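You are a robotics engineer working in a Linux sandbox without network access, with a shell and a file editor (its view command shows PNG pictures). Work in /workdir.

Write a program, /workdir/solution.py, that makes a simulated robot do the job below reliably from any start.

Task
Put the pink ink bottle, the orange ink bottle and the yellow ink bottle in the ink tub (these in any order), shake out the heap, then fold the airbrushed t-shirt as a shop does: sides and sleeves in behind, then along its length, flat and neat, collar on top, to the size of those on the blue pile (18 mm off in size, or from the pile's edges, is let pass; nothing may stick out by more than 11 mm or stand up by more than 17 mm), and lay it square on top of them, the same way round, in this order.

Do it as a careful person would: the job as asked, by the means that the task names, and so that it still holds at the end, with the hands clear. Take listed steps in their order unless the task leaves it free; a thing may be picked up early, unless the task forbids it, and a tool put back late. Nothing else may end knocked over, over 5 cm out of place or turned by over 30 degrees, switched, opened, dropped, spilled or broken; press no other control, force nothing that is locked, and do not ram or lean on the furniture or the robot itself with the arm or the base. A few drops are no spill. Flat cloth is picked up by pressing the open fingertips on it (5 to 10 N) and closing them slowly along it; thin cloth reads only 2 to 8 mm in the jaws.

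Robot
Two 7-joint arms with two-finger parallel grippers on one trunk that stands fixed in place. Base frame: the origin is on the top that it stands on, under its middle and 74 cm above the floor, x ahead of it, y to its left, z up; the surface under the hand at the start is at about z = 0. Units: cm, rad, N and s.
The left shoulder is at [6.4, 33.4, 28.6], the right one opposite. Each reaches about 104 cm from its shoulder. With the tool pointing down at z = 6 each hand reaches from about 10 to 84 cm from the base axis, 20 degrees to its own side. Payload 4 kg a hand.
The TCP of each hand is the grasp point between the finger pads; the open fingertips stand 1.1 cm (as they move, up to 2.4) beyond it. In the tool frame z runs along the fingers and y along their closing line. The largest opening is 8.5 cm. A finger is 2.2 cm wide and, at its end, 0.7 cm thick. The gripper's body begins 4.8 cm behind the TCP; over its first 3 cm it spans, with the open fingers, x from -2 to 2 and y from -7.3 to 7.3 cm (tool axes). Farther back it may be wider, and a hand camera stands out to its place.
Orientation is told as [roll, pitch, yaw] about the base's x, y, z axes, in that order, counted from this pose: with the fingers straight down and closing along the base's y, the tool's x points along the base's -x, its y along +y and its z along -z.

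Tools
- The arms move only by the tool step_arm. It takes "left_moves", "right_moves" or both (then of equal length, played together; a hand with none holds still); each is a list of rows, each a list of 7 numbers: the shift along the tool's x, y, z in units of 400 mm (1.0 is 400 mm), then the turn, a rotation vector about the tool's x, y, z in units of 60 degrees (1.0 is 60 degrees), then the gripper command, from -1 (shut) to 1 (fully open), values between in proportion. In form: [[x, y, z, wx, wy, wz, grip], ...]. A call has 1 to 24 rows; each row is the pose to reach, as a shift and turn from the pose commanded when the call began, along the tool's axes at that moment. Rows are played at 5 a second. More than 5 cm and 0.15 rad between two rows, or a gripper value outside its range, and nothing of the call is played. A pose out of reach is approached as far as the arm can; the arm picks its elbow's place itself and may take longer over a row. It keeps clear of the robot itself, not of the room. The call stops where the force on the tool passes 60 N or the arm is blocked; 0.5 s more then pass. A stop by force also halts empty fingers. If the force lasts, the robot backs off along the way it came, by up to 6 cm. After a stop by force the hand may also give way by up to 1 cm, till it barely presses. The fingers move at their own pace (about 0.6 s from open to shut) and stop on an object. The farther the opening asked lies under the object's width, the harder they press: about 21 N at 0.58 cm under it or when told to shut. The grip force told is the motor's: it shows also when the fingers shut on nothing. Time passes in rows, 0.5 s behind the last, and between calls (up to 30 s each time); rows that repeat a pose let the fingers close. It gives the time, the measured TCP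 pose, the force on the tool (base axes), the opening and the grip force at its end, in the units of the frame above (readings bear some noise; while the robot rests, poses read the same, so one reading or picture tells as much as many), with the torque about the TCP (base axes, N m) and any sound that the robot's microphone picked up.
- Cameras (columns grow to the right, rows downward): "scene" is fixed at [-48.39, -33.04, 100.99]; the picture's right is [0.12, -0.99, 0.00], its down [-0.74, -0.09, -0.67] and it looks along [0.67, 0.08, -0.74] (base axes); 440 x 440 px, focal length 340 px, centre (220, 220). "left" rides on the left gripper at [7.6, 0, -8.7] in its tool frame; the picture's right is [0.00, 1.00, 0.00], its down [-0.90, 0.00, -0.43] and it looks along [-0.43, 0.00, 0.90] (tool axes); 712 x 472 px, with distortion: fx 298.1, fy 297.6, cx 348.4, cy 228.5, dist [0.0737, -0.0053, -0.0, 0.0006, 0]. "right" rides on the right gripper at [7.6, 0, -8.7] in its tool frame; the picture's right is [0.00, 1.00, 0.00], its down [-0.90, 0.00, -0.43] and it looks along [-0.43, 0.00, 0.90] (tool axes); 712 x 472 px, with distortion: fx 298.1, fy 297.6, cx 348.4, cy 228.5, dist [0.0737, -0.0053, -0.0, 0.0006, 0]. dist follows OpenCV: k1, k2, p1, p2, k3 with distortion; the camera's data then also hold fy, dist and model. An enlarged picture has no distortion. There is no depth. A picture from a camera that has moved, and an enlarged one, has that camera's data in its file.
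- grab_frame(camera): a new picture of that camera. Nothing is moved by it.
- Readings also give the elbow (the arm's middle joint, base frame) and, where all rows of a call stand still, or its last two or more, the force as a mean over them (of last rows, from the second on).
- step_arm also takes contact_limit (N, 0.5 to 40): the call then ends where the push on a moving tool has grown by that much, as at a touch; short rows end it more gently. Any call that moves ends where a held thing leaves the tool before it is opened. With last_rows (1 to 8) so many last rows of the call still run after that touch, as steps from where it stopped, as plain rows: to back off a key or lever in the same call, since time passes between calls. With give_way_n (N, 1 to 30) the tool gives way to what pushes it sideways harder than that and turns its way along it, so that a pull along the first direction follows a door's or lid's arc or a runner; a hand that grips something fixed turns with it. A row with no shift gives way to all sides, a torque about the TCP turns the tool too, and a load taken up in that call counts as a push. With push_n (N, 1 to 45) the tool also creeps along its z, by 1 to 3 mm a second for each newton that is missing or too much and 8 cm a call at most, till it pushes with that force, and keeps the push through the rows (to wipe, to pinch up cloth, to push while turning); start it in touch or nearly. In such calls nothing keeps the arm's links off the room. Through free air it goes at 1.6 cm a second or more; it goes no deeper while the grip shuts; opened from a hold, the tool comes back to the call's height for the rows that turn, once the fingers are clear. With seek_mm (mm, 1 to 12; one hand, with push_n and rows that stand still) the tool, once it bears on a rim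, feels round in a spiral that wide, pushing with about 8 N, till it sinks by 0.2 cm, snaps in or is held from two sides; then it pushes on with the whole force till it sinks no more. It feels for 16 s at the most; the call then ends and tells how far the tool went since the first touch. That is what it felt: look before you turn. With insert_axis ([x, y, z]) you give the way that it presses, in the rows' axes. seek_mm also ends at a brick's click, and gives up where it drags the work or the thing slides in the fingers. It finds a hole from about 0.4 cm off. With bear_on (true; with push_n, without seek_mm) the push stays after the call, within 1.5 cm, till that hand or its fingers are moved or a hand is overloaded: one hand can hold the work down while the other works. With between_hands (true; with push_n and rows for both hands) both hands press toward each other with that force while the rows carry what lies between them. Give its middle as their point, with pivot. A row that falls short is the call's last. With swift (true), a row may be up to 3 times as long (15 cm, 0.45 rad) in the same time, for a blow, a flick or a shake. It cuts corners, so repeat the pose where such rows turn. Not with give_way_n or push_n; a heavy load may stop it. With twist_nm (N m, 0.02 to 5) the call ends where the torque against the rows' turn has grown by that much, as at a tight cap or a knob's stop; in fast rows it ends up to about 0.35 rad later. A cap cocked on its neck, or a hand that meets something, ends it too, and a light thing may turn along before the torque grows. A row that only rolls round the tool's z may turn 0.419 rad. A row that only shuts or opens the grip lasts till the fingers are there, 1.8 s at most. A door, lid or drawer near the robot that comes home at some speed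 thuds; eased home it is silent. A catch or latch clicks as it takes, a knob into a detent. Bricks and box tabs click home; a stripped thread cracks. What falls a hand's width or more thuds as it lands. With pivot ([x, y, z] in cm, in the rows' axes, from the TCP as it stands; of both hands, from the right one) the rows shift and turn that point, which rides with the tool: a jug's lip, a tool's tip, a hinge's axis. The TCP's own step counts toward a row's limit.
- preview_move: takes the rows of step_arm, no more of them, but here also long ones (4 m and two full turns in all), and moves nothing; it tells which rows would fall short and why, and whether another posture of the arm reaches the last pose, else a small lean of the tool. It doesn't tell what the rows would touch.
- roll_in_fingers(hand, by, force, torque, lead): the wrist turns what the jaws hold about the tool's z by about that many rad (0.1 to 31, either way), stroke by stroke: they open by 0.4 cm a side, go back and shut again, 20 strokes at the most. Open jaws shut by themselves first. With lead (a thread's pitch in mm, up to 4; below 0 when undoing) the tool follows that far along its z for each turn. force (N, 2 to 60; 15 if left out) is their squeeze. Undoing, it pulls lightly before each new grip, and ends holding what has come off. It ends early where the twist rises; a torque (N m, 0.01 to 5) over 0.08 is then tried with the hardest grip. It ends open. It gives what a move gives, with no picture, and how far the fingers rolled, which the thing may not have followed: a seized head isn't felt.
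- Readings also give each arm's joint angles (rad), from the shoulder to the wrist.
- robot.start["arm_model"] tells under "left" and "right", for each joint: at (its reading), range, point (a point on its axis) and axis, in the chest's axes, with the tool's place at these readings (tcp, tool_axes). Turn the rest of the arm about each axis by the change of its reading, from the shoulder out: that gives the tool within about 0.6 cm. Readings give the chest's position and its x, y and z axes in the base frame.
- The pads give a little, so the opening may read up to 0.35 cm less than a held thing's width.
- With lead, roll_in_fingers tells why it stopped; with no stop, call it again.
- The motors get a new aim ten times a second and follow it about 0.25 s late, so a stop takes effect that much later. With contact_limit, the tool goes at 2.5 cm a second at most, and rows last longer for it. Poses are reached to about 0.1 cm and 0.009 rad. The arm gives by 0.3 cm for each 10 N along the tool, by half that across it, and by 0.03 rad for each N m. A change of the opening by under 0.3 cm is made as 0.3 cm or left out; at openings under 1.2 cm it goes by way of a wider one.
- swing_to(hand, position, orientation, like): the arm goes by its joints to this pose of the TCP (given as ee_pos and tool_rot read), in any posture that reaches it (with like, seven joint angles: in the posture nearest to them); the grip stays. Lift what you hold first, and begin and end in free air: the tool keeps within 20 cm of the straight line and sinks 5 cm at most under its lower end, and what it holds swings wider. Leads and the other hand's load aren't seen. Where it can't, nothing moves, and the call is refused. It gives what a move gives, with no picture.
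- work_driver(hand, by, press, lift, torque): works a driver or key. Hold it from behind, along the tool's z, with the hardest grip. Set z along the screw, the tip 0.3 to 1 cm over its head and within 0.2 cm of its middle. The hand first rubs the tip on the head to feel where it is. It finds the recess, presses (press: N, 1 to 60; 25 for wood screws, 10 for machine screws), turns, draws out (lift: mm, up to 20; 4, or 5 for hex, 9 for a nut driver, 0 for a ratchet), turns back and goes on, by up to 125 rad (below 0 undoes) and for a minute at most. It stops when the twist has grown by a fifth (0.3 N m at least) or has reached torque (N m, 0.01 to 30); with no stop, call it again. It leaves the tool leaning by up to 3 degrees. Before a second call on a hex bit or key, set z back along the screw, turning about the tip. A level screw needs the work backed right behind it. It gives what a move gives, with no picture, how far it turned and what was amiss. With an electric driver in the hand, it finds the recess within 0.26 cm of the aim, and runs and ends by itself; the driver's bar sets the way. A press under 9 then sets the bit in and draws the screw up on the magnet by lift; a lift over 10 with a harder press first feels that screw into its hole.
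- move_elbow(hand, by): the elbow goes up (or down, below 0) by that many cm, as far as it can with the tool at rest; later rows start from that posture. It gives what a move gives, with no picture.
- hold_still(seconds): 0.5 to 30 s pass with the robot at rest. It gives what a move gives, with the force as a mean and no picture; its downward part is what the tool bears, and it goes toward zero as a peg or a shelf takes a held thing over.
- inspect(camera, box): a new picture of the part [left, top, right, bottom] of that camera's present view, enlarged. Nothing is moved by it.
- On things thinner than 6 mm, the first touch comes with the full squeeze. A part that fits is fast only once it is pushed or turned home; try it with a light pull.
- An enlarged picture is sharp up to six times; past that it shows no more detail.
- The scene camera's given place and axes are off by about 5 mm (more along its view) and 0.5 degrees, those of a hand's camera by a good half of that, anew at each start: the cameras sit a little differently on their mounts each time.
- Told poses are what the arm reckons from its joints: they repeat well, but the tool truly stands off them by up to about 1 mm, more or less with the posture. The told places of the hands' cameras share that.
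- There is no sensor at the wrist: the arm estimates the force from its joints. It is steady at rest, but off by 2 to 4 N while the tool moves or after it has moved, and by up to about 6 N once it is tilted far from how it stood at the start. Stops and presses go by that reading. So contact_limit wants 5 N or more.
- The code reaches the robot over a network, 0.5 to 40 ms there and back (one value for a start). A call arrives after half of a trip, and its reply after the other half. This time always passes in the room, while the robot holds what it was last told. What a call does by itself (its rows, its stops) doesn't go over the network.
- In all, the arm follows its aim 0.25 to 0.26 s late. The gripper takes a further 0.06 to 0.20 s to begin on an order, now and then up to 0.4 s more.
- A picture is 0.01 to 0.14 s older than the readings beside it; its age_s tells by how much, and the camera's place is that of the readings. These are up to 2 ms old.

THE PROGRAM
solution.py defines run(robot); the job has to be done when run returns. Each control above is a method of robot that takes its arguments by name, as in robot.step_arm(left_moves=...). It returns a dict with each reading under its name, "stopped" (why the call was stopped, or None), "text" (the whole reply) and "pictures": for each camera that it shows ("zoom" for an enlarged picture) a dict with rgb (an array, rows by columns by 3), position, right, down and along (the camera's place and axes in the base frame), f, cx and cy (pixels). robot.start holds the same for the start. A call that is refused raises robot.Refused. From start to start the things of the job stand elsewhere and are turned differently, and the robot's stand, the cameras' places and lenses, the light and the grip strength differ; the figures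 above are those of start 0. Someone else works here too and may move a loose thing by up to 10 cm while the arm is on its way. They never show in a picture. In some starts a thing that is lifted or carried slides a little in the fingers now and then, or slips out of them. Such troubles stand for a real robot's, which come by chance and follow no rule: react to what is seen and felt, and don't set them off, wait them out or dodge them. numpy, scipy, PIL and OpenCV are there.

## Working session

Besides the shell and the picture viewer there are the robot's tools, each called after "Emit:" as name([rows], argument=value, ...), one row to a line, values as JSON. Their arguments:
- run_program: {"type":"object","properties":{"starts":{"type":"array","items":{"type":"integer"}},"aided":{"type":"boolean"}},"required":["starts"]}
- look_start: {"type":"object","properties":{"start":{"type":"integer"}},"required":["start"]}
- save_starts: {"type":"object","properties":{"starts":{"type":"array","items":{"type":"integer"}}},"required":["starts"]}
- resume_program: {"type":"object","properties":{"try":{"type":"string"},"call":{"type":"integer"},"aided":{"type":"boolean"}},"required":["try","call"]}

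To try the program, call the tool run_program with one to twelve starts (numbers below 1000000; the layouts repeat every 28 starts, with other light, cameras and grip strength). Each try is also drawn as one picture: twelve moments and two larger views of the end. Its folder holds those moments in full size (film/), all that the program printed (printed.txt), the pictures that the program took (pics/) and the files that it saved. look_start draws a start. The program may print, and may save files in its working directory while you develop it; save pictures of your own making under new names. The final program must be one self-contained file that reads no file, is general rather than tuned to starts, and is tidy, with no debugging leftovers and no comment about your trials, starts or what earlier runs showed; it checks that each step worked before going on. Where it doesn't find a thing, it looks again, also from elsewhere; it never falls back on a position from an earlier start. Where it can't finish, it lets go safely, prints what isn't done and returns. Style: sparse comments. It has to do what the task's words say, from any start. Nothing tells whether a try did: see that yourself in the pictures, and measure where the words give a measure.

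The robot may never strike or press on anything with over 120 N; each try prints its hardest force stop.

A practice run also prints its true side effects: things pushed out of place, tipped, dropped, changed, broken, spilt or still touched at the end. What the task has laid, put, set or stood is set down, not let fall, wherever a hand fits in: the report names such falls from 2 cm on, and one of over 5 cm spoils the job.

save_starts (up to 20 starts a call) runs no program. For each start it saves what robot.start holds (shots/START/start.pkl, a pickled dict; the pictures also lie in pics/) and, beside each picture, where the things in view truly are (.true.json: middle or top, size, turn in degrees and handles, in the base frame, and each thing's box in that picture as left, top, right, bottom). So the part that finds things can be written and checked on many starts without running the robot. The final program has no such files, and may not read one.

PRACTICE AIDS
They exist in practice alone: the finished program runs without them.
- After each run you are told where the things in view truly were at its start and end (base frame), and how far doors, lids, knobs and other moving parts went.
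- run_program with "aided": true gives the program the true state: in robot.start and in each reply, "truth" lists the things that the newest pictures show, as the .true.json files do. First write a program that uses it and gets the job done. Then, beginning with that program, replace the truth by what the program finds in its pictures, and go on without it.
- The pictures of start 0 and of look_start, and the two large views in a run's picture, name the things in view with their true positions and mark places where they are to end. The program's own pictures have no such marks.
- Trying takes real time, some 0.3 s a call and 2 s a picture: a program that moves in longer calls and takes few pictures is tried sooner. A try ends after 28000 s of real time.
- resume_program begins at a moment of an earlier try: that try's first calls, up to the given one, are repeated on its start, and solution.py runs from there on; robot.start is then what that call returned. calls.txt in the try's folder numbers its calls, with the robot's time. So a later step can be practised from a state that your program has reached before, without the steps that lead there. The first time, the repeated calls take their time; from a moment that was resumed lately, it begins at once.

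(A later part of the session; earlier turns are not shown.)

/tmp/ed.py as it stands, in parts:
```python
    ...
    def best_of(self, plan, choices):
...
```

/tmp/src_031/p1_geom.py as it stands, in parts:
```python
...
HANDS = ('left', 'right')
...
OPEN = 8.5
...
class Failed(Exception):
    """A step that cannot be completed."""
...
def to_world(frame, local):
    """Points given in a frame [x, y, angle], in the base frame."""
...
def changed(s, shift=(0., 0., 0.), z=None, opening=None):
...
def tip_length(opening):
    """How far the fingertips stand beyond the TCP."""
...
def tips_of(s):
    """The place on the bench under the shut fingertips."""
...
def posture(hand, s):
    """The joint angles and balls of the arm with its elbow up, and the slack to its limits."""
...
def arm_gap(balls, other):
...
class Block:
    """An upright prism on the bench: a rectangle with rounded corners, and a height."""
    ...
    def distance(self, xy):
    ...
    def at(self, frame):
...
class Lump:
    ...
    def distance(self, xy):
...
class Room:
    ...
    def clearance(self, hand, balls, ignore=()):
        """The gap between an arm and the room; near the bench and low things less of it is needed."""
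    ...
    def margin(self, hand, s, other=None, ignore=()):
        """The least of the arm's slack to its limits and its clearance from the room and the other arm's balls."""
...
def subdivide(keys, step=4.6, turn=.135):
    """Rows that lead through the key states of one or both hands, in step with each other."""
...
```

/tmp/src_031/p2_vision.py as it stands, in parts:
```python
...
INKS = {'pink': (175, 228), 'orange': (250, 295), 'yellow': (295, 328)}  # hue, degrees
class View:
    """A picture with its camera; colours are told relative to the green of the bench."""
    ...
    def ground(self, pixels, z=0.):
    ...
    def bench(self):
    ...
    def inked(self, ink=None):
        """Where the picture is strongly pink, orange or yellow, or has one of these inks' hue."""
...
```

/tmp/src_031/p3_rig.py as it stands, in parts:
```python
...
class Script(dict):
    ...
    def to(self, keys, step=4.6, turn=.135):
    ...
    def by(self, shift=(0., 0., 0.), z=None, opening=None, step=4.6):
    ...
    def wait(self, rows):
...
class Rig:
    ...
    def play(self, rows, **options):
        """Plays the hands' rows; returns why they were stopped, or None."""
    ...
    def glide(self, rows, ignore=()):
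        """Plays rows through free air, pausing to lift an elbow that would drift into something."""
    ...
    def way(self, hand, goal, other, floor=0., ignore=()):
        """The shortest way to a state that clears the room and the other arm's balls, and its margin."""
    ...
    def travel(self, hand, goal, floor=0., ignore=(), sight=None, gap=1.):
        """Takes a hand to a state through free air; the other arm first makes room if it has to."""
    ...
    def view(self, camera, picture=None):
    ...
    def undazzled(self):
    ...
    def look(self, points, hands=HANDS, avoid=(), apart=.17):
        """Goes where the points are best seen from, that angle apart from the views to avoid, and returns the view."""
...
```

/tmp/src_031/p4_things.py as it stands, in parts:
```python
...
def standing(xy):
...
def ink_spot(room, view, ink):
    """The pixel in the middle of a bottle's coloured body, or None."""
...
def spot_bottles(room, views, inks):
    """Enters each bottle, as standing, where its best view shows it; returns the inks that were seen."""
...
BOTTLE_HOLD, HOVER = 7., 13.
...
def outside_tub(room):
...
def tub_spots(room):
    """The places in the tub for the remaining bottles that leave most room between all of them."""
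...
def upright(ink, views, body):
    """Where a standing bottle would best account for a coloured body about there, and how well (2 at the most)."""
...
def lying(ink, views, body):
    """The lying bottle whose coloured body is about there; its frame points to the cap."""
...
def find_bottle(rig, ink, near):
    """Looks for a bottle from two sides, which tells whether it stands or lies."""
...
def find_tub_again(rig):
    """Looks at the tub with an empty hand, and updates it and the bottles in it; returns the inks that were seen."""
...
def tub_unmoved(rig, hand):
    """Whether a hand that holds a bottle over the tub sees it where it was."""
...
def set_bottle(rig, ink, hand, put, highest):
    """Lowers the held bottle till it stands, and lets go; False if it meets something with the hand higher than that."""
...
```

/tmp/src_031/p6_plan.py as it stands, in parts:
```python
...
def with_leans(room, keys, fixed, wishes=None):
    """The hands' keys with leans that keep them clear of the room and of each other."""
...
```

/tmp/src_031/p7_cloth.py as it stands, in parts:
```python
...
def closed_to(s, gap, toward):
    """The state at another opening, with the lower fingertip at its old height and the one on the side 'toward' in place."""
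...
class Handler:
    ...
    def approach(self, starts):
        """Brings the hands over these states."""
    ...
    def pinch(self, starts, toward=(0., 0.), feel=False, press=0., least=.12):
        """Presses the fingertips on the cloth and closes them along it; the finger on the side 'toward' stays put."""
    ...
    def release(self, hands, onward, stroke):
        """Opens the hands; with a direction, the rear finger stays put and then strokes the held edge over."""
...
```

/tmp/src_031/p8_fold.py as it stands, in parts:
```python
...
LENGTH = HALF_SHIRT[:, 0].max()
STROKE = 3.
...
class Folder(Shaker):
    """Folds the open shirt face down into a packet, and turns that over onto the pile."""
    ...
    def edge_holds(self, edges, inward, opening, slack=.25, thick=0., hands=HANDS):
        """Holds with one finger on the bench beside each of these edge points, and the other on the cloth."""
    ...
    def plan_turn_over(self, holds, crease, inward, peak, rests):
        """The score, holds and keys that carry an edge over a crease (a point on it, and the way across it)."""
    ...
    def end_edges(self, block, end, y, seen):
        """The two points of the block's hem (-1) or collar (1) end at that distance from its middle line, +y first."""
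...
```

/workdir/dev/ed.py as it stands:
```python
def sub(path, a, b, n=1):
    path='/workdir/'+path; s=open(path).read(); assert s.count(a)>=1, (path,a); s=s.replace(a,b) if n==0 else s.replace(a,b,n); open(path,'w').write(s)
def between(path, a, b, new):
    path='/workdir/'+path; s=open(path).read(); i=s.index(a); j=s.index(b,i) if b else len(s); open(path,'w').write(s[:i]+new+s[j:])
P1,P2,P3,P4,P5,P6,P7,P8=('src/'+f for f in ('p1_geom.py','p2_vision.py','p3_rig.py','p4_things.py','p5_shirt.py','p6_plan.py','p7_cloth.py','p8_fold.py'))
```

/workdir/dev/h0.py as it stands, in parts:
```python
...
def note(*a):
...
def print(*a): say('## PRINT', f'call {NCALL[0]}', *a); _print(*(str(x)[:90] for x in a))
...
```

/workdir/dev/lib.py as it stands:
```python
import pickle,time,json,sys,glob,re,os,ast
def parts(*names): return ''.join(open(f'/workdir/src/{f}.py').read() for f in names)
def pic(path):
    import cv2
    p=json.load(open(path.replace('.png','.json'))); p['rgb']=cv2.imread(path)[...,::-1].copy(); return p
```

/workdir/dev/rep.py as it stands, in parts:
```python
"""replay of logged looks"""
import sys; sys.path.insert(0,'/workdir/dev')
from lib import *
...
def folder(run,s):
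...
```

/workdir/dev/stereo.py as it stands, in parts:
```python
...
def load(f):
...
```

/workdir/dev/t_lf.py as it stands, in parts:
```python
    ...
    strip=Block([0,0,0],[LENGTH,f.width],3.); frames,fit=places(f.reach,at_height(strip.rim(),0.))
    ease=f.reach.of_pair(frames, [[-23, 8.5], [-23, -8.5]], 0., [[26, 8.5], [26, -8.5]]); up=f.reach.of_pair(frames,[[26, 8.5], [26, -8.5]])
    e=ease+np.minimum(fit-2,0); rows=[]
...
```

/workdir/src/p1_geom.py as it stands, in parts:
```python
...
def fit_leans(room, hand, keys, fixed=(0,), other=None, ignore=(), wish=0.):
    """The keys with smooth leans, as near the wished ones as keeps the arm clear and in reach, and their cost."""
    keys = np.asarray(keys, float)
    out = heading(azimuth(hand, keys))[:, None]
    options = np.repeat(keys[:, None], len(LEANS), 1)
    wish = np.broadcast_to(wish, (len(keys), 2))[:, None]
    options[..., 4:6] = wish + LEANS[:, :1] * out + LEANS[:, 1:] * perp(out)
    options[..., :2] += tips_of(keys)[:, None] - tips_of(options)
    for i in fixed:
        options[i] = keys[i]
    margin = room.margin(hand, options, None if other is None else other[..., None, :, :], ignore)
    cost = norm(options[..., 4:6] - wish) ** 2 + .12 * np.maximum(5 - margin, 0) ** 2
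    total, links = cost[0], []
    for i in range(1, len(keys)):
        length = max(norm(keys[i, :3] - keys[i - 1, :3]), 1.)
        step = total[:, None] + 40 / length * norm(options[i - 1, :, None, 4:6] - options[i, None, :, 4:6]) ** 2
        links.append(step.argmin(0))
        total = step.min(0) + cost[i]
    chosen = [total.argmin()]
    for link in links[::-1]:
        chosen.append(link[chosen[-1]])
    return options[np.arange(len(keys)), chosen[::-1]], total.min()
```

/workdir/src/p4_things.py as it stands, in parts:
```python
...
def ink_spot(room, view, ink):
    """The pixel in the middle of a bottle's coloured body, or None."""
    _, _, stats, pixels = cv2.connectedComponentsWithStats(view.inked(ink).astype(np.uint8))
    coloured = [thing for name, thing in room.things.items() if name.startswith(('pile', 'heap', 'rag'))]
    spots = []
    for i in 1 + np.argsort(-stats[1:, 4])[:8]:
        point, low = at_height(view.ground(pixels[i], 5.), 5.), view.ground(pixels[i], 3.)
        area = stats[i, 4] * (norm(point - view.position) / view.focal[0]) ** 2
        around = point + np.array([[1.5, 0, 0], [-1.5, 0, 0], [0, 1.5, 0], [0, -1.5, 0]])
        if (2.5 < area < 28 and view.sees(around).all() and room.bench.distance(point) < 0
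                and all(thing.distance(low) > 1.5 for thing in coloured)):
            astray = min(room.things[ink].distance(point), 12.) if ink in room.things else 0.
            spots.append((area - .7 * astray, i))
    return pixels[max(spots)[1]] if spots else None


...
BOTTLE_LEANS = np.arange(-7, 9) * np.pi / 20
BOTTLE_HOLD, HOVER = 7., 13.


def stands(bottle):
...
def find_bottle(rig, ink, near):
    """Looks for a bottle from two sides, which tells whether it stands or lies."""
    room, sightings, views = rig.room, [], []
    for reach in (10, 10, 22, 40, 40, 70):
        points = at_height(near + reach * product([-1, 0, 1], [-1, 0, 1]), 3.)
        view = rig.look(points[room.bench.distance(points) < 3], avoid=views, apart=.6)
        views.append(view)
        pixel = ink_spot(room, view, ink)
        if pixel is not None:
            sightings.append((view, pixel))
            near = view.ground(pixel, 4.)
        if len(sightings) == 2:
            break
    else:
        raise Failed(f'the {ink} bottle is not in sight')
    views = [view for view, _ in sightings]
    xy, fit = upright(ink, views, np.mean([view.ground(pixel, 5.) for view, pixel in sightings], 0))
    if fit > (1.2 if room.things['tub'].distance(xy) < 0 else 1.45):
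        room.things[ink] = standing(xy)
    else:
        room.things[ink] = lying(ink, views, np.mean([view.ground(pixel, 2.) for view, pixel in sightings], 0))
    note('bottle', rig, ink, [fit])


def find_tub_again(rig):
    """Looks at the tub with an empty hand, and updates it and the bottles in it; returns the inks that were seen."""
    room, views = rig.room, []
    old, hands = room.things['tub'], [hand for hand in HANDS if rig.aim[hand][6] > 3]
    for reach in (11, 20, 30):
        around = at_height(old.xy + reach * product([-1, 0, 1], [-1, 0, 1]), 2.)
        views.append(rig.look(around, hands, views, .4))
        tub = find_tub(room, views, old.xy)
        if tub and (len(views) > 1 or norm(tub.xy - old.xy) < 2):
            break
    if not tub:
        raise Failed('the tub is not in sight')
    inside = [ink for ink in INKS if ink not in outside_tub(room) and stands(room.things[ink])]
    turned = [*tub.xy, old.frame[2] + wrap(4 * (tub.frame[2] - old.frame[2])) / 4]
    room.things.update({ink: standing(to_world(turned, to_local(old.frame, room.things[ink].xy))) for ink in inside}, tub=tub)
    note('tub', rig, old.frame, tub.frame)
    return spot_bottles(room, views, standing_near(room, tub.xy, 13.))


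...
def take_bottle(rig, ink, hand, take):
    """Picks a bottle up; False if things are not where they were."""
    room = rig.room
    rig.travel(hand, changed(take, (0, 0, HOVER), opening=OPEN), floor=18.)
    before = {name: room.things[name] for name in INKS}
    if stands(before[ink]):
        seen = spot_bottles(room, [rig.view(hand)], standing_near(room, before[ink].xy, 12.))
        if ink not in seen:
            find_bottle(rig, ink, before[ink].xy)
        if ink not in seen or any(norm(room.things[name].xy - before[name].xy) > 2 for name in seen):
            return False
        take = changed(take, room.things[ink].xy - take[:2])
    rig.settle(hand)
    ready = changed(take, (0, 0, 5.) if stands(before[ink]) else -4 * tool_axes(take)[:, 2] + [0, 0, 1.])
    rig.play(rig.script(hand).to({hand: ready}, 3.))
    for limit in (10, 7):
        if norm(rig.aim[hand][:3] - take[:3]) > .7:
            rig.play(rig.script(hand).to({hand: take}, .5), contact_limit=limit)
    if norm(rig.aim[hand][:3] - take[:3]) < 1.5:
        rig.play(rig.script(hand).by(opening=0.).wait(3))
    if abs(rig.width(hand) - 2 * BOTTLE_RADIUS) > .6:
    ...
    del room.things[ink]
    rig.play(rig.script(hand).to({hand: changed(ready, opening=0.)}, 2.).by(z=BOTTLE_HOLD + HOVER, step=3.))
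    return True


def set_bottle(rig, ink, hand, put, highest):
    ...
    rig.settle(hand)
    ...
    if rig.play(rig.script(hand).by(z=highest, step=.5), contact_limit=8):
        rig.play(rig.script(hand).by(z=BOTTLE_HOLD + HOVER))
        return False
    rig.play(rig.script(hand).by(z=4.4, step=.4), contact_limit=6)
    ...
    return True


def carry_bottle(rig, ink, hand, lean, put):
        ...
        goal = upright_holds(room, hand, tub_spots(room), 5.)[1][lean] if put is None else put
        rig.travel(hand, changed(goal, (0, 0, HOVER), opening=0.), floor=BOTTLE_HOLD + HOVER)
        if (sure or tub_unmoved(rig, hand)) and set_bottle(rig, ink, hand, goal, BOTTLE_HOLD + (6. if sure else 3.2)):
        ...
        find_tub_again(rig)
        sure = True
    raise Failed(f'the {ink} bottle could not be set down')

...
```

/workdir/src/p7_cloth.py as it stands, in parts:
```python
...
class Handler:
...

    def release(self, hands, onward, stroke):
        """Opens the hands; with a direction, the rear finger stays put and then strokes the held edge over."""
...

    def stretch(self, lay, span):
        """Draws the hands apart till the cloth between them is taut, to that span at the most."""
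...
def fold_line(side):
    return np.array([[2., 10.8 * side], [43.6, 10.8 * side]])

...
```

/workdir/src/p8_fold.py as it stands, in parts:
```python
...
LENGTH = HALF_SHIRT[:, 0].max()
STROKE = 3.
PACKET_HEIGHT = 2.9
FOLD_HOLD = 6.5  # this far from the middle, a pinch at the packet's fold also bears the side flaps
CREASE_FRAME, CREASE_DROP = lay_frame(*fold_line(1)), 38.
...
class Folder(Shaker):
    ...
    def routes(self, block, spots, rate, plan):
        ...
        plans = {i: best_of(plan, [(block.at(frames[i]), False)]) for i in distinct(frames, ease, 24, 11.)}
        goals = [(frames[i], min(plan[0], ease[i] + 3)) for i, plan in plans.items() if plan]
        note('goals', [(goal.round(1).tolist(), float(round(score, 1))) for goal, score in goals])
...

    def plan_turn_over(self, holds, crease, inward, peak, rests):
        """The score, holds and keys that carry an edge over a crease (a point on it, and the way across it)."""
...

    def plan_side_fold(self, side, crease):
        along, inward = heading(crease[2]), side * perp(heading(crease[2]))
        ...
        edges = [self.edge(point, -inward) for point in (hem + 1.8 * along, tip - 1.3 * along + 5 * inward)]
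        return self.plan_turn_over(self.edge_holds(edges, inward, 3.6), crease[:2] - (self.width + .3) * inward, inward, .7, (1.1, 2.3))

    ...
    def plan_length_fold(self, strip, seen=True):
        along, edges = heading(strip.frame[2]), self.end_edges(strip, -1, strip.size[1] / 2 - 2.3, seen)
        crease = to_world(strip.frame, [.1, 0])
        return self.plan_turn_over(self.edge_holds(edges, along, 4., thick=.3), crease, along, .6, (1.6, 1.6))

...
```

```bash
cd /workdir; cp -r src /tmp/src_031b; grep -n "^LEANS" -A2 src/p1_geom.py; grep -n "def margin" -A32 src/p1_geom.py | cut -d- -f2-; grep -n "fit_leans\|with_leans" src/*.py | cut -c1-190; grep -n "^def posture" -A40 src/p1_geom.py | cut -d- -f2-
```

```text
318:LEANS = product(np.arange(-.45, 1.55, .15), [-.5, -.25, 0., .25, .5])
319-
320-
285:    def margin(self, hand, s, other=None, ignore=()):
        """The least of the arm's slack to its limits and its clearance from the room and the other arm's balls."""
        _, balls, slack = posture(hand, s)
        margin = np.minimum(slack, self.clearance(hand, balls, ignore))
        return margin if other is None else np.minimum(margin, arm_gap(balls, other))


def subdivide(keys, step=4.6, turn=.135):
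    """Rows that lead through the key states of one or both hands, in step with each other."""
    keys = {hand: np.asarray(k, float) for hand, k in keys.items()}
    counts = 1
    for k in keys.values():
        turns = Rotation.from_matrix(tool_axes(k[:-1] + .01 * np.diff(k, axis=0)) @ np.swapaxes(tool_axes(k[:-1]), 1, 2))
        needed = np.maximum(norm(np.diff(k[:, :3], axis=0)) / step, 100 * turns.magnitude() / turn)
        counts = np.maximum(counts, np.ceil(needed - 1e-6).astype(int))
    return {hand: np.concatenate([np.linspace(a, b, n + 1)[1:] for a, b, n in zip(k, k[1:], counts)])
            for hand, k in keys.items()}


def arc(hand, a, b, radius=None, n=7):
    """Key states from a to b that swing round the shoulder."""
    centre, t = SHOULDER[hand][:2], np.linspace(0, 1, n)
    az = np.linspace(azimuth(hand, a), azimuth(hand, b), n)
    r = np.linspace(norm(a[:2] - centre), norm(b[:2] - centre), n)
    if radius is not None:
        r += (radius - r) * np.minimum(1, 3 * np.minimum(t, 1 - t))
    keys = np.linspace(a, b, n)
    keys[:, :2] = centre + r[:, None] * heading(az)
    lean = np.linspace(to_local([0, 0, az[0]], a[4:6]), to_local([0, 0, az[-1]], b[4:6]), n)
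    keys[:, 4:6] = lean[:, :1] * heading(az) + lean[:, 1:] * perp(heading(az))
    return keys


src/p1_geom.py:321:def fit_leans(room, hand, keys, fixed=(0,), other=None, ignore=(), wish=0.):
src/p3_rig.py:193:                    keys = fit_leans(self.room, hand, np.vstack([start, keys]), (0, -1), other, ignore)[0][1:]
src/p6_plan.py:125:def with_leans(room, keys, fixed, wishes=None):
src/p6_plan.py:130:        keys[hand] = fit_leans(room, hand, keys[hand], fixed, other, wish=wishes[hand] if wishes else 0.)[0]
src/p6_plan.py:203:        return with_leans(room, keys, (0,), {hand: tilt + self.pitch(hand, k) for hand, k in keys.items()})
src/p6_plan.py:222:            keys = with_leans(room, keys, (0, 1), {hand: self.pitch(hand, k) for hand, k in keys.items()})
src/p7_cloth.py:93:        keys = with_leans(self.room, keys, (0,), {hand: s[4:6] for hand, s in script.last.items()})
src/p7_cloth.py:357:        keys = with_leans(self.room, {hand: np.linspace(now, changed(now, spots[score.argmax()] - now[:2]), 5)}, (0,))
src/p8_fold.py:203:            keys = with_leans(self.room, keys, (0,))
src/p8_fold.py:341:            ready = {hand: k[0] for hand, k in with_leans(self.room, ready, ()).items()}
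168:def posture(hand, s):
    """The joint angles and balls of the arm with its elbow up, and the slack to its limits."""
    axes = tool_axes(s)
    v = s[..., :3] - WRIST_TO_TCP * axes[..., 2] - SHOULDER[hand]
    reach, q1 = norm(v), angle(v)
    q4 = np.arccos(np.clip((reach ** 2 - UPPER_ARM ** 2 - FOREARM ** 2) / (2 * UPPER_ARM * FOREARM), -1, 1))
    q2 = np.arctan2(norm(v[..., :2]), v[..., 2]) - np.arctan2(FOREARM * np.sin(q4), UPPER_ARM + FOREARM * np.cos(q4))
    m = rot(0, -q2 - q4, 0) @ rot(0, 0, -q1) @ axes
    side = np.where(m[..., 0, 2] < 0, -1, 1)
    q5, q6 = angle(side[..., None] * m[..., :2, 2]), side * np.arccos(np.clip(m[..., 2, 2], -1, 1))
    q7 = np.arctan2(-side * m[..., 2, 1], side * m[..., 2, 0])
    elbow = SHOULDER[hand] + UPPER_ARM * at_height(heading(q1) * np.sin(q2)[..., None], np.cos(q2))
    twist = np.where(np.abs(q6) < .5, np.abs(wrap(q5 + q7)) + .3, np.abs(q7))
    joints = np.min([2.7 - np.abs(q1), 2.1 - q2, 2. - np.abs(q6), 2.85 - twist, 3.3 - np.abs(s[..., 3] - q1)], 0)
    slack = np.min([1.5 * (72.8 - reach), 1.5 * (reach - 25.), norm(v[..., :2]) - 12., 25 * joints], 0)
    return np.stack([q1, q2, 0 * q1, q4, q5, q6, q7], -1) * JOINT_SIGN[hand], arm_balls(hand, s, elbow), slack


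def follow(hand, joints, rows):
    """The balls and the slack along the rows, for an arm that moves its joints as little as it can."""
    q, elbows, slack = np.array(joints) * JOINT_SIGN[hand], [], []
    for place, goal in zip(rows[:, :3] - SHOULDER[hand], tool_axes(rows) * [-1, -1, 1]):
        for share in (1 / 4, 1 / 3, 1 / 2, 1.):
            axes, points, spins = np.eye(3), [np.zeros(3)], []
            for i, length in enumerate((0, 0, UPPER_ARM, 0, FOREARM, 0, WRIST_TO_TCP)):
                c, s = np.cos(q[i]), np.sin(q[i])
                spins.append(axes[:, 2 - i % 2])
                axes = axes @ ([[c, 0, s], [0, 1, 0], [-s, 0, c]] if i % 2 else [[c, -s, 0], [s, c, 0], [0, 0, 1]])
                points.append(points[-1] + length * axes[:, 2])
            jacobian = np.hstack([np.cross(spins, points[-1] - points[:-1]) / 100, spins]).T
            turn = goal @ axes.T
            error = np.r_[(place - points[-1]) / 100, (turn - turn.T)[[2, 0, 1], [1, 2, 0]] / 2]
            q = q + share * jacobian.T @ np.linalg.solve(jacobian @ jacobian.T + 1e-5 * np.eye(6), error)
        elbows.append(SHOULDER[hand] + points[3])
        slack.append(25 * (JOINT_RANGE - np.abs(q)).min())
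    return arm_balls(hand, rows, np.array(elbows)), np.array(slack)


def arm_gap(balls, other):
    gap = norm(balls[..., :, None, :] - other[..., None, :, :]) - BALL_RADII[:, None] - BALL_RADII
    return gap.min((-1, -2)) - 2.5
```

```bash
cd /workdir; cat > /tmp/e.py <<'E'
import sys; sys.path.insert(0,'/workdir/dev')
from ed import *
sub(P1,'ignore=(), wish=0.):\n    """The keys with smooth leans, as near the wished ones as keeps the arm clear and in reach, and their cost."""',
 'ignore=(), wish=0., shun=(0., 0.)):\n    """The keys with smooth leans that keep the arm clear and in reach, and their cost.\n\n    The leans stay near the wished ones, and at the end point as little as can be in the shunned direction."""')
sub(P1,"    total, links = cost[0], []\n","    cost[-2:] += 12 * np.maximum(options[-2:, :, 4:6] @ shun - .25, 0) ** 2\n    total, links = cost[0], []\n")
sub(P6,"def with_leans(room, keys, fixed, wishes=None):","def with_leans(room, keys, fixed, wishes=None, shun=(0., 0.)):")
sub(P6,"wish=wishes[hand] if wishes else 0.)[0]","wish=wishes[hand] if wishes else 0., shun=shun)[0]")
sub(P8,"keys = with_leans(self.room, keys, (0,))\n","keys = with_leans(self.room, keys, (0,), shun=inward)\n")
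E
python3 /tmp/e.py; cat > dev/t_lf2.py <<'E'
import sys; sys.path.insert(0,'/workdir/dev')
from rep import *
Folder.plan_ahead=lambda s:None
rig,f=folder(None,23); strip=Block([0,0,0],[LENGTH,f.width],3.)
for fr in ([25.5,-35.5,4.5],[31.9,-24.6,4.54],[25,-40.5,4.67],[31.5,-32,4.2],[29.5,-30,4.4],[25.5,-28,4.4],[33,-28,4.7]):
    p=best_of(f.plan_length_fold,[(strip.at(fr),False)])
    if p:
        k=p[2]; print(fr,round(p[0],1),[(h,np.round(k[h][:,4:6]@p[3],2).tolist()) for h in k],'margin',rig.margin(subdivide(k)).min().round(1))
        for h in k:
            _,b,sl=posture(h,k[h]); print('   ',h,'slack',sl,'clear',f.room.clearance(h,b,()))
        print('    gap',arm_gap(posture('left',k['left'])[1],posture('right',k['right'])[1]))
    else: print(fr,None)
E
python3 dev/t_lf2.py
```

```text
[25.5, -35.5, 4.5] 2.6 [('right', [0.08, -0.12, -0.11, -0.22, -0.33, -0.37, -0.38, -0.39]), ('left', [0.07, 0.13, 0.38, 0.47, 0.59, 0.72, 0.72, 0.86])] margin 1.0
    right slack [25.3 25.  21.8 17.4 22.1 24.2 27.5 25.7] clear [23.8 25.6 23.8 21.7 22.7 25.3 20.9 21.7]
    left slack [31.2 34.1 32.4 16.7  9.9  6.5  2.6  1. ] clear [11.7 10.8  7.   4.2  2.9  4.   4.2  2.8]
    gap [3.1 4.8 4.6 3.2 1.9 3.  3.2 1.8]
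[31.9, -24.6, 4.54] None
[25, -40.5, 4.67] None
[31.5, -32, 4.2] 4.6 [('right', [0.08, -0.07, -0.1, -0.11, -0.21, -0.29, -0.32, -0.35]), ('left', [0.09, 0.07, 0.09, 0.28, 0.44, 0.54, 0.66, 0.65])] margin 2.4
    right slack [28.  24.4 23.5 19.7 17.7 25.1 25.4 27.8] clear [24.9 31.8 29.5 26.2 23.9 23.9 21.5 22.1]
    left slack [33.8 33.7 28.  17.   5.4  4.6  8.5  2.4] clear [ 9.5 17.5 13.5  7.1  5.   4.5  4.4  3.5]
    gap [3.6 6.2 6.  4.8 3.9 3.2 4.3 2.5]
[29.5, -30, 4.4] None
[25.5, -28, 4.4] None
[33, -28, 4.7] -0.5 [('right', [0.07, -0.21, -0.23, -0.27, -0.52, -0.52, -0.52, -0.51]), ('left', [-0.0, 0.03, 0.28, 0.43, 0.5, 0.5, 0.5, 0.64])] margin 2.9
    right slack [31.7 29.2 26.2 16.7 21.5 23.7 26.7 25.5] clear [10.6 21.7 28.  22.4 27.4 29.4 18.3 19.1]
    left slack [24.1 22.6 32.1 26.1 16.8  7.   3.6  2.9] clear [ 2.8 12.3 13.3  7.2  7.7  8.3  7.9  6.4]
    gap [3.6 5.8 4.8 4.5 5.2 3.8 3.8 3.8]
```

```bash
cd /workdir; cat > /tmp/oc.py <<'E'
import glob,re,numpy as np
np.set_printoptions(precision=1,suppress=True,linewidth=200)
def loc(fr,p): c,s=np.cos(fr[2]),np.sin(fr[2]); d=np.array(p)[:,:2]-fr[:2]; return np.column_stack([d@[c,s],d@[-s,c],np.array(p)[:,2]])
for f in sorted(glob.glob('/workdir/runs/029_start*/log.txt')+glob.glob('/workdir/runs/031_start*/log.txt')):
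    L=open(f).read().split('\n'); t=None; out=[]
    for l in L:
        if l.startswith('## LOOK') and '{' in l: t=eval(l[l.index('{'):])
        if l.startswith('## MEASURED') and t and t['own_corners']:
            a=re.findall(r'\[(.*?)\]',l); fr=np.array(a[0].split(),float); sz=np.array(a[1].split(),float)
            o=loc(fr,t['own_corners'][:2]); o=o[np.argsort(o[:,1])]; out.append(('S' if sz[0]>35 else 'P')+f'{o[0,1]:.1f},{o[1,1]:.1f}'+(f'(x {o[0,0]:.0f},{o[1,0]:.0f})' if sz[0]<35 else ''))
        if l.startswith('## PLACED') and not out[-1].startswith('F'):
            a=re.findall(r'\[(.*?)\]',l); o=np.array(a[1].split(),float).reshape(-1,2)[:2]; z=eval('['+a[2]+']')[:2]; i=np.argsort(-o[:,1])
            out.append(f'F{-o[i[0],1]:.1f},{-o[i[1],1]:.1f}(x {o[i[0],0]:.0f},{o[i[1],0]:.0f}) z {z[i[0]]},{z[i[1]]}')
        if ' crease ' in l and 'True' in l: out.append('side'+l.split(' crease ')[1][:2])
    print(f.split('/')[-2],' '.join(out))
E
python3 /tmp/oc.py
```

```text
029_start28 side-1 S-5.4,5.7 S-3.8,5.3 P-3.4,6.3(x 11,11) P-3.2,5.6(x 10,11) F-3.4,9.0(x 10,11) z 4.9,4.9
029_start29 side-1 S-5.9,2.6 S-5.0,3.3 S-6.3,2.5 P-6.1,4.0(x 12,12) P-6.3,3.8(x 11,11) F-5.7,6.2(x 11,11) z 4.5,4.7
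029_start30 side1  S-2.7,5.1 P-3.4,6.5(x 12,13) P-2.8,4.4(x 12,13) F-4.6,8.7(x 12,12) z 5.1,4.2
029_start31 side-1 S-4.8,1.8 P-4.2,3.6(x 13,10) P-4.1,3.3(x 13,10) F-10.0,6.1(x 12,12) z 4.1,5.2
029_start32 side-1 S-4.0,4.5 S-2.9,4.4 S-2.5,4.2 S-2.4,3.6 P-1.9,4.6(x 12,11) P-1.3,5.1(x 12,11) F-3.1,8.0(x 11,12) z 4.6,5.1
029_start35 side-1 S-6.1,5.3 P-6.3,5.6(x 12,11) P-6.4,5.6(x 12,11) F-8.9,4.7(x 11,10) z 4.3,5.1
029_start36 
029_start38 side-1 S-5.3,6.5 P-5.7,8.0(x 12,10) P-5.8,8.0(x 12,10) F-6.5,5.7(x 12,11) z 2.1,3.7
029_start41 
029_start45 side1  S-3.6,6.3 P-3.6,7.0(x 11,11) P-3.6,6.2(x 11,11) F-2.9,7.5(x 11,11) z 5.2,4.8
029_start48 side-1 S-7.0,6.4 P-8.0,7.4(x 12,11) P-7.4,6.6(x 12,11) F-8.4,9.0(x 11,10) z 3.2,4.3
029_start52 side1  S-4.0,3.0
031_start33 side-1 S-4.8,4.3 S-2.4,4.4 P-2.2,4.6(x 11,12) P-1.5,4.7(x 10,11) F-3.4,11.7(x 11,11) z 4.6,4.4
031_start36 
031_start37 side1  S-4.7,5.7 S-4.9,5.7 P-5.5,5.9(x 11,12) P-5.2,6.4(x 11,12) F-6.3,9.4(x 11,11) z 5.0,3.4
031_start39 side-1 S-7.6,3.2 P-7.5,8.3(x 13,10) P-6.3,6.6(x 12,10) F-12.0,9.6(x 10,10) z 3.1,4.3
031_start41 side-1
031_start42 side-1 S-8.5,2.4 S-7.5,1.4 P-6.5,3.4(x 12,11) P-6.4,3.6(x 12,11) F-7.0,2.5(x 11,11) z 4.3,4.6
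031_start43 side-1 S-6.3,9.1 P-6.6,9.1(x 14,11)
031_start46 side-1 S-8.8,5.7 S-8.1,6.4 P-8.6,6.9(x 13,12) side1 
031_start47 side-1 S-5.0,4.2 S-4.5,3.9 P-5.1,4.6(x 12,12) F-4.6,6.4(x 11,12) z 5.1,4.8
031_start51 side-1 S-5.8,6.0 P-8.3,7.8(x 14,8)
031_start52 side-1 S-4.9,4.5 S-4.3,4.7 P-4.3,5.2(x 12,12) P-4.5,4.8(x 11,12) F-7.0,3.8(x 10,11) z 4.8,5.2
031_start55 side-1 S-4.8,6.0 S-4.8,5.7 P-4.7,6.8(x 11,12) F-2.5,10.8(x 11,12) z 5.2,2.4
```

```bash
cd /workdir; for s in 52 33 37 39 42 47 55; do echo $s $(grep -E " top \[" runs/031_start$s/log.txt | tail -1 | cut -c1-150) $(grep -E "^## PILE" runs/031_start$s/log.txt | head -1 | cut -c1-60); done; grep -hE " crease -?1 " runs/0{29,31}_start*/log.txt | cut -d' ' -f5- | cut -c1-70; python3 - <<'E'
import pickle,glob
f=sorted(glob.glob('/workdir/runs/031_start33/v*.pkl'))[-2]
d=pickle.load(open(f,'rb')); print(d['extra'])
E
```

```text
52 ## R=6518 call 527 top [0.15 0.19] 0.03655470271553751 [1.37 1.92] 0.6787896896580747 ## PILE 77 [66.16 34.25 2.51] [22.87 20.64] 0.87 [([66.2, 3
33 ## R=5248 call 301 top [-1.06 -0.16] 0.008733690467549238 [0.67 1.62] 0.9834713840955285 ## PILE 59 [ 22.88 -70.94 6.2 ] [23.02 20.96] 0.89 [([22.5
37 ## R=4841 call 309 top [-0.15 -0.3 ] -0.05575081511682489 [ 0.34 -0. ] 0.9473530982967695 ## PILE 76 [57.89 42.38 2.12] [23.26 21.11] 0.89 [([57.9, 4
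39 ## R=3725 call 234 top [-0. -0.23] 0.04272991230053558 [0.41 2.12] 1.19211948893712 ## PILE 63 [34.84 82.52 3.16] [23.24 20.94] 0.88 [([34.8, 8
42 ## R=3456 call 280 top [-0.31 -0.52] -0.02646298979749684 [1.28 1.43] 0.3513642459938531 ## PILE 67 [73.79 35.96 2.39] [22.87 20.66] 0.83 []
47 ## R=4621 call 316 top [-0.42 -0.25] -0.03309189438734794 [ 0.8 -0.3] 0.6553359379801194 ## PILE 82 [74.27 33.33 2.62] [23.35 20.93] 0.87 [([73.9, 3
55 ## R=4722 call 363 top [ 0.1 -0.36] -0.04779698438649582 [0.44 0.6 ] 0.5546101595399175 ## PILE 82 [76.7 29.53 2.16] [23.05 20.76] 0.88 [([76.3, 2
crease -1 [-0.95  0.66] True 0.93796504 0.8295665 0.0
crease -1 [2.35 0.39] True 0.9189394 0.9712233 0.0
crease 1 [0.7  1.26] True 0.90894264 0.8930571 0.0
crease -1 [0.5  0.44] True 0.57925093 0.81708187 0.0
crease -1 [0.66 0.92] True 0.9023987 0.89777076 0.0
crease -1 [1.38 1.53] False 0.8162396 0.9823768 8.0
crease -1 [2.33 2.42] False 0.49630374 0.99289787 4.0
crease -1 [3.11 2.49] False 0.5125093 0.99502903 8.0
crease -1 [2.43 2.05] True 0.7927552 0.99294704 0.0
crease -1 [ 0.07 -1.53] True 0.7699931 0.9547389 4.0
crease 1 [2.16 0.3 ] True 0.9575956 0.95526177 0.0
crease -1 [ 0.26 -0.16] True 0.69310755 0.8502292 0.0
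crease 1 [ 1.09 -0.71] True 0.9543335 0.954861 0.0
crease -1 [0.5  0.72] True 0.88952625 0.9508877 0.0
crease 1 [0.35 0.32] True 0.9106722 0.91631275 0.0
crease -1 [ 1.34 -0.53] True 0.8484582 0.9326011 0.0
crease -1 [1.13 1.17] True 0.9120839 0.93374085 0.0
crease -1 [2.   0.19] True 0.8452657 0.84986436 0.0
crease -1 [-0.57  0.06] True 0.6368627 0.7423965 0.0
crease -1 [ 0.34 -0.48] False 0.71655446 0.9481806 0.0
crease -1 [ 0.68 -0.16] False 0.725791 0.9522299 0.0
crease -1 [-0.31 -0.49] True 0.6243854 0.9225799 0.0
crease 1 [1.42 0.66] True 0.93838215 0.99039596 0.0
crease -1 [1.3  1.68] True 0.82744193 0.9253833 0.0
crease -1 [ 1.23 -0.4 ] True 0.725605 0.9932429 0.0
crease -1 [-3.39  0.74] False 0.71361005 0.5023465 0.0
crease -1 [0.83 0.8 ] True 0.8967932 0.91414654 4.0
crease -1 [0.77 2.25] True 0.83006287 0.9312969 0.0
{'shirt': {'name': 'airbrushed t-shirt', 'centre': [36.9, -71.1, 5.2], 'corners': [[25.2, -79.2, 5.5], [46.5, -85.0, 3.8], [49.6, -62.7, 5.3], [27.8, -59.1, 5.2]], 'top_z': 7.1, 'own_corners': [[48.8, -69.2, 4.6], [46.9, -84.1, 4.3], [40.1, -66.2, 5.1], [40.1, -75.5, 5.6]], 'lies_open': 0.3, 'neck': [49.1, -72.7, 4.6]}, 'pile': [{'name': 'folded t-shirt', 'centre': [38.0, -71.5, 3.1], 'size': [21.5, 24.4, 2.1], 'yaw': -97.0, 'tilt': 0, 'foot_top_z': [2.1, 4.1]}, {'name': 'folded t-shirt', 'centre': [38.9, -72.0, 1.0], 'size': [21.5, 24.4, 2.1], 'yaw': -100.0, 'tilt': 0, 'foot_top_z': [-0.2, 2.2]}]}
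```

```bash
cd /workdir; cat > /tmp/e.py <<'E'
import sys; sys.path.insert(0,'/workdir/dev')
from ed import *
sub(P7,"return np.array([[2., 10.8 * side], [43.6, 10.8 * side]])","return np.array([[2., 9.7 * side], [43.6, 10.6 * side]])")
between(P7,"    def release(self","    def stretch",'''    def release(self, hands, onward, stroke, backing=()):
        """Opens the hands; with a direction, the rear finger stays put and then strokes the held edge over.

        The backing hands do that the other way."""
        script = self.rig.script(*hands)
        ways = {hand: np.asarray(onward) * (-1 if hand in backing else 1) for hand in hands}
        for _ in range(2):
            script.to({hand: closed_to(s, s[6] + 2.2, -ways[hand]) for hand, s in script.last.items()})
        keys = {hand: [s, changed(s, (*stroke * ways[hand], .2 + 2 * (hand in backing))), changed(s, (*stroke * ways[hand], 4.2)),
                       changed(s, (*stroke * ways[hand], 8.7), opening=OPEN)] for hand, s in script.last.items()}
        keys = with_leans(self.room, keys, (0,), {hand: s[4:6] for hand, s in script.last.items()})
        script.wait(1).to({hand: k[1] for hand, k in keys.items()}, 1.)
        self.rig.play(script.to({hand: k[2:] for hand, k in keys.items()}))

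''')
between(P8,"    def plan_turn_over","    def plan_side_fold",'''    def plan_turn_over(self, holds, creases, inward, peak, rests):
        """The score, holds and keys that carry an edge over a crease (a point on it for each hand, and the way across it)."""
        options, turns = [], np.linspace(0, np.pi, 7)[1:]
        for score, starts in holds:
            keys = {}
            for (hand, s), crease, rest in zip(starts.items(), creases, rests):
                shut = changed(closed_to(s, 0., inward), (0, 0, 1.3))
                radius = (crease - tips_of(shut)) @ inward
                keys[hand] = k = np.repeat(shut[None], len(turns) + 2, 0)
                k[1:, :2] += np.r_[radius * (1 - np.cos(turns)), 2 * radius + STROKE + 2][:, None] * inward
                k[1:, 2] = tip_length(0.) + rest + np.r_[peak * max(radius, 4.) * np.sin(turns), .3]
            keys = with_leans(self.room, keys, (0,), shun=inward)
            margin = self.rig.margin(subdivide(keys)).min()
            hooking = max(max(k[-2, 4:6] @ inward for k in keys.values()) - HOOKING_LEAN, 0)
            if margin > -.3:
                options.append((score + 2 * min(margin - 2, 0) - 15 * hooking, starts, keys, inward))
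        if not options:
            raise Failed('the hands cannot make that fold')
        return max(options, key=lambda option: option[0])

    def turn_over(self, starts, keys, inward):
        note('turn over', starts, {hand: k[-2] for hand, k in keys.items()})
        self.approach(starts)
        self.pinch(starts, inward)
        self.rig.glide(self.rig.script(*starts).to({hand: k[1:-1] for hand, k in keys.items()}, 2.7))
        self.release(starts, inward, STROKE, [hand for hand, k in keys.items() if k[-2, 4:6] @ inward > HOOKING_LEAN])

''')
sub(P8,"STROKE = 3.\n","STROKE = 3.\nHOOKING_LEAN = .55  # a finger that leans farther forward drags the edge along that it should stroke over\n")
sub(P8,"        return self.plan_turn_over(self.edge_holds(edges, inward, 3.6), crease[:2] - (self.width + .3) * inward, inward, .7, (1.1, 2.3))",
"        creases = [crease[:2] - (self.width + more) * inward for more in (-1.2, .5)]  # the hem is to hide under the shoulders\n        return self.plan_turn_over(self.edge_holds(edges, inward, 3.6), creases, inward, .7, (1.1, 2.3))")
sub(P8,"self.end_edges(strip, -1, strip.size[1] / 2 - 2.3, seen)","self.end_edges(strip, -1, self.width / 2 - 2.4, seen)")
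sub(P8,"        crease = to_world(strip.frame, [.1, 0])\n","        creases = [to_world(strip.frame, [.1, 0])] * 2\n")
sub(P8,"thick=.3), crease, along","thick=.3), creases, along")
sub(P8,"0., [[26, 8.5], [26, -8.5]])","0., [[21, 8.5], [21, -8.5]])")
sub(P8,"min(plan[0], ease[i] + 3)","min(plan[0], ease[i] + 4)")
# bottles
sub(P4,"""    _, _, stats, pixels = cv2.connectedComponentsWithStats(view.inked(ink).astype(np.uint8))
""","""    mask, twin = view.inked(ink), room.things.get({'orange': 'yellow', 'yellow': 'orange'}.get(ink)) if view.dazzled else None
    if twin and ink == 'orange':
        mask |= view.inked('yellow')
    _, _, stats, pixels = cv2.connectedComponentsWithStats(mask.astype(np.uint8))
""")
sub(P4,"""and all(thing.distance(low) > 1.5 for thing in coloured)):""","""and all(thing.distance(low) > 1.5 for thing in coloured) and not (twin and twin.distance(point) < .7)):""")
sub(P4,"view = rig.look(points[room.bench.distance(points) < 3], avoid=views, apart=.6)","view = rig.look(points[room.bench.distance(points) < 3], rig.empty_hands(), views, .6)")
sub(P4,"    old, hands = room.things['tub'], [hand for hand in HANDS if rig.aim[hand][6] > 3]\n","    old = room.things['tub']\n")
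sub(P4,"rig.look(around, hands, views, .4)","rig.look(around, rig.empty_hands(), views, .4)")
E
python3 /tmp/e.py; grep -n "def undazzled" -B6 -A4 src/p3_rig.py; grep -n "def let_go" -A22 src/p3_rig.py; grep -n "def way" -A28 src/p3_rig.py;  grep -n "def make_room" -A26 src/p3_rig.py
```

```text
270-        for hand in HANDS:
271-            balls = np.column_stack([self.balls(hand), BALL_RADII])
272-            hiders += [balls[:5] if hand == camera else balls, [[*SHOULDER[hand][:2], z, 5.8] for z in range(2, 27, 6)]]
273-        view.hiders = np.concatenate(hiders)
274-        return view
275-
276:    def undazzled(self):
277-        return [hand for hand in HANDS if not self.dazzled[hand]] or HANDS
278-
279-    def sight(self, hand, posts, points):
280-        """How well each point is seen from each post: 0 if hidden, more if near and from above."""
157:    def let_go(self, hand, low=3.5):
158-        """Lowers what the hand may still hold, opens it and takes it up."""
159-        try:
160-            if self.aim[hand][6] < 1:
161-                self.play(self.script(hand).wait(2))
162-            if self.aim[hand][6] < 1 and self.width(hand) > .15 and self.aim[hand][2] > low:
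163-                self.play(self.script(hand).by(z=min(self.aim[hand][2], low + 11)))
164-                self.play(self.script(hand).by(z=low, step=.5), contact_limit=7)
165-        except Slipped:
166-            pass
167-        self.play(self.script(hand).by(opening=max(self.aim[hand][6], 5.)).wait(2)
168-                  .by(z=max(self.aim[hand][2], low + 12)).by(opening=OPEN))
169-
170-    def unwind(self):
171-        """Rolls each hand until its camera faces away from its shoulder, the middle of the wrist's range."""
172-        keys = {}
173-        for hand in HANDS:
174-            keys[hand] = self.aim[hand].copy()
175-            keys[hand][3], keys[hand][6] = azimuth(hand, keys[hand]), OPEN
176-        self.play(self.script(*HANDS).to(keys))
177-
178-    def way(self, hand, goal, other, floor=0., ignore=()):
179-        """The shortest way to a state that clears the room and the other arm's balls, and its margin."""
178:    def way(self, hand, goal, other, floor=0., ignore=()):
179-        """The shortest way to a state that clears the room and the other arm's balls, and its margin."""
180-        start = self.aim[hand]
181-        ends = self.room.margin(hand, np.array([start, goal]), other, ignore)
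182-        need, best = min(2.5, ends.min() - .2), None
183-        lowest = max(floor, min(start[2], goal[2]) + 3, 10.)
184-        options = [[goal]] if min(start[2], goal[2]) >= max(floor, 10.) else []
185-        for radius in (None, 52., 62.):
186-            for z in (lowest, max(lowest, 20.), max(lowest, 30.), max(lowest, 42.)):
187-                a, b = changed(start, z=max(start[2], z)), changed(goal, z=max(goal[2], z))
188-                a[6] = goal[6] if start[6] > goal[6] > 3 else start[6]
189-                options.append(np.vstack([arc(hand, a, b, radius), goal]))
190-        for refit in (False, True):
191-            for keys in options[::3] if refit else options:
192-                if refit:
193-                    keys = fit_leans(self.room, hand, np.vstack([start, keys]), (0, -1), other, ignore)[0][1:]
194-                script = Script({hand: start}).to({hand: keys})
195-                margin = self.room.margin(hand, script[hand], other, ignore).min()
196-                score = 30 * min(margin - need, 0) - len(script[hand])
197-                if best is None or score > best[0]:
198-                    best = score, script, margin
199-            if best[2] >= need:
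200-                break
201-        return best[1], best[2] - min(need, 0.)
202-
203-    def travel(self, hand, goal, floor=0., ignore=(), sight=None, gap=1.):
204-        """Takes a hand to a state through free air; the other arm first makes room if it has to."""
205-        script, margin = self.way(hand, goal, self.balls(OTHER[hand]), floor, ignore)
206-        if margin < gap or sight is not None:
242:    def make_room(self, hand, rows, sight=None):
243-        """Moves an idle hand off the other arm's rows and its lines of sight; says whether it had to."""
244-        busy = posture(OTHER[hand], rows[np.linspace(0, len(rows) - 1, min(len(rows), 14)).astype(int)])[1]
245-
246-        def room_left(balls):
247-            gap = np.min([arm_gap(balls, b) for b in busy], 0)
248-            if sight is not None:
249-                gap = np.minimum(gap, (norm(balls[..., 3:, None, :] - sight) - BALL_RADII[3:, None]).min((-1, -2)))
250-            return gap
251-
252-        if room_left(self.balls(hand)) > 3:
253-            return False
254-        posts = self.posts_of(hand)
255-        posts = posts[np.abs(posts[:, 3] - azimuth(hand, posts)) < .1][::2]
256-        score = np.minimum(room_left(posture(hand, posts)[1]), 12) - .03 * self.effort(hand, posts)
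257-        for goal in posts[np.argsort(-score)[:40:4]]:
258-            script, margin = self.way(hand, changed(goal, opening=OPEN * (self.aim[hand][6] > 1)), self.balls(OTHER[hand]))
259-            if margin > 0:
260-                self.glide(script)
261-                self.settle(hand)
262-                return True
263-        return False
264-
265-    def view(self, camera, picture=None):
266-        picture = picture or self.call('grab_frame', camera=camera)['pictures'][camera]
267-        view = View(picture, camera if camera in HANDS else None, self.colours.get(camera))
268-        self.colours[camera], self.dazzled[camera] = view.bench_colour, view.dazzled
```

```bash
cd /workdir; cat > /tmp/e.py <<'E'
import sys; sys.path.insert(0,'/workdir/dev')
from ed import *
sub(P4,"    if twin and ink == 'orange':\n","    if view.dazzled and ink == 'orange' and ink in room.things:\n")
sub(P3,"    def undazzled(self):","    def empty_hands(self):\n        return [hand for hand in HANDS if self.aim[hand][6] > 3]\n\n    def undazzled(self):")
sub(P4,"BOTTLE_HOLD, HOVER = 7., 13.\n","BOTTLE_HOLD, HOVER = 7., 13.\nCARRY_HEIGHT = 23.  # clears the other bottles even if the held one slides down to its cap\n")
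sub(P4,".by(z=BOTTLE_HOLD + HOVER, step=3.))\n    return True",".by(z=CARRY_HEIGHT, step=3.))\n    return True")
sub(P4,"        rig.play(rig.script(hand).by(z=BOTTLE_HOLD + HOVER))\n        return False","        rig.play(rig.script(hand).by(z=CARRY_HEIGHT))\n        return False")
between(P4,"        rig.travel(hand, changed(goal, (0, 0, HOVER), opening=0.)","        sure = True\n","""        rig.travel(hand, changed(goal, z=CARRY_HEIGHT, opening=0.), floor=CARRY_HEIGHT)
        unmoved = sure or tub_unmoved(rig, hand)
        if unmoved and set_bottle(rig, ink, hand, goal, BOTTLE_HOLD + (6. if sure else 3.2)):
            return
        find_tub_again(rig)
        for other in sorted(set(INKS) - set(outside_tub(room))) if unmoved else ():
            find_bottle(rig, other, room.things[other].xy)
""")
E
python3 /tmp/e.py; cat > /tmp/tb.py <<'E'
import sys; sys.path.insert(0,'/workdir/dev')
from rep import *
import json
from PIL import Image
def V(n):
    d=json.load(open(f'/workdir/runs/031_start36/pics/{n}.json')); d['rgb']=np.array(Image.open(f'/workdir/runs/031_start36/pics/{n}.png').convert('RGB')); return View(d,n.split('_')[1])
Folder.plan_ahead=lambda s:None
rig,f=folder('031',36); room=rig.room; print({k:room.things[k].xy for k in INKS})
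for n in ('020_left','038_left'):
    print(n,spot_bottles(room,[V(n)],INKS),{k:room.things[k].xy for k in INKS})
room.things['orange']=standing([37.4,19.3]); room.things['yellow']=standing([21,3])
for n in ('097_left','109_left'):
    print(n,spot_bottles(room,[V(n)],['orange']),room.things['orange'].xy)
vs=[V('054_right'),V('101_right')]; s=[(v,ink_spot(room,v,'yellow')) for v in vs]; print(s)
print(upright('yellow',vs,np.mean([v.ground(p,5.) for v,p in s],0))); b=lying('yellow',vs,np.mean([v.ground(p,2.) for v,p in s],0)); print(b.frame); room.things['yellow']=b; del room.things['orange']; print(tub_spots(room), b.distance(tub_spots(room)))
E
python3 /tmp/tb.py; (python3 dev/t_pipe.py 23 15 > /tmp/l1.txt 2>&1 &  python3 dev/t_pipe.py 11 18 > /tmp/l2.txt 2>&1; wait); cat /tmp/l1.txt /tmp/l2.txt
```

```text
{'pink': array([20.9,  2.4]), 'orange': array([21.6,  9.2]), 'yellow': array([16.3,  6.3])}
020_left ['orange', 'yellow'] {'pink': array([20.9,  2.4]), 'orange': array([ 17.9, -13.4]), 'yellow': array([ 28.3, -12.9])}
038_left ['pink', 'orange'] {'pink': array([  9.9, -11.4]), 'orange': array([ 18. , -13.9]), 'yellow': array([ 28.3, -12.9])}
097_left ['orange'] [37.4 18.8]
109_left ['orange'] [37.4 18.9]
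[(<rep.View object at 0x7f5243365ba0>, array([350.9, 148.8])), (<rep.View object at 0x7f524338af90>, array([273.8, 313.3]))]
(array([23.5,  9.6]), np.float32(1.3333334))
[23.1  9.6 -2.2]
[[18.4  2.5]
 [16.7  9.9]] [3.5 3.4]
== 23 init 104s L [64.  30.5] R [130.   30.5] work (63,64,-90) ('left', 'right') {'l1': -1.4, 'l-1': 6.0, 'r1': -21.6, 'r-1': -21.6} -1.6
 open (108,58,2) fold1 -2.5 (110,63,-1) run 29 side 3.4 strip>(134,63,-1)>(129,58,-20) len -0.0 packet>(141,54,-20)>(135,66,90) onto 0.6 turn -0.0 11s
 open (156,58,178) FAILED no place to lay the shirt 2s
== 15 init 74s L [64.5 31. ] R [130.5  31. ] work (61,64,-90) ('left', 'right') {'l1': -2.7, 'l-1': 6.0, 'r1': -22.9, 'r-1': -22.9} -1.4
 open (108,59,2) fold1 -2.0 (111,58,9) run 29 side 3.7 strip>(135,61,9)>(126,56,0) len 3.1 packet>(138,56,0)>(136,67,90) onto 1.3 turn -0.0 11s
 open (157,59,178) FAILED no place to lay the shirt 2s
== 11 init 61s L [65.  30.5] R [131.   30.5] work (63,64,-90) ('left', 'right') {'l1': -1.8, 'l-1': 6.0, 'r1': -21.3, 'r-1': -21.3} -1.8
 open (110,58,2) fold1 -2.6 (110,62,-1) run 29 side 3.5 strip>(135,62,-1) len -1.2 packet>(147,62,-1)>(136,66,90) onto 0.7 turn -0.0 9s
 open (81,58,178) FAILED no place to lay the shirt 1s
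== 18 init 74s L [121.   68.5] R [55.  68.5] work (42,32,-78) ('right', 'left') {'l1': 5.7, 'l-1': 5.0, 'r1': 6.0, 'r-1': 5.8} -2.6
 open (146,30,172) fold1 11.7 (147,25,179) run 41 side 4.2 strip>(123,25,179)>(120,30,-100)>(120,30,-79) len -3.2 packet>(122,18,-79)>(108,32,70) onto 1.8 turn 0.5 11s
 open (101,44,-22) fold1 12.4 (109,25,1) run 41 side 5.6 strip>(133,25,1)>(96,32,-30) len 4.5 packet>(107,26,-30)>(108,32,70) onto 1.8 turn 0.5 10s
```

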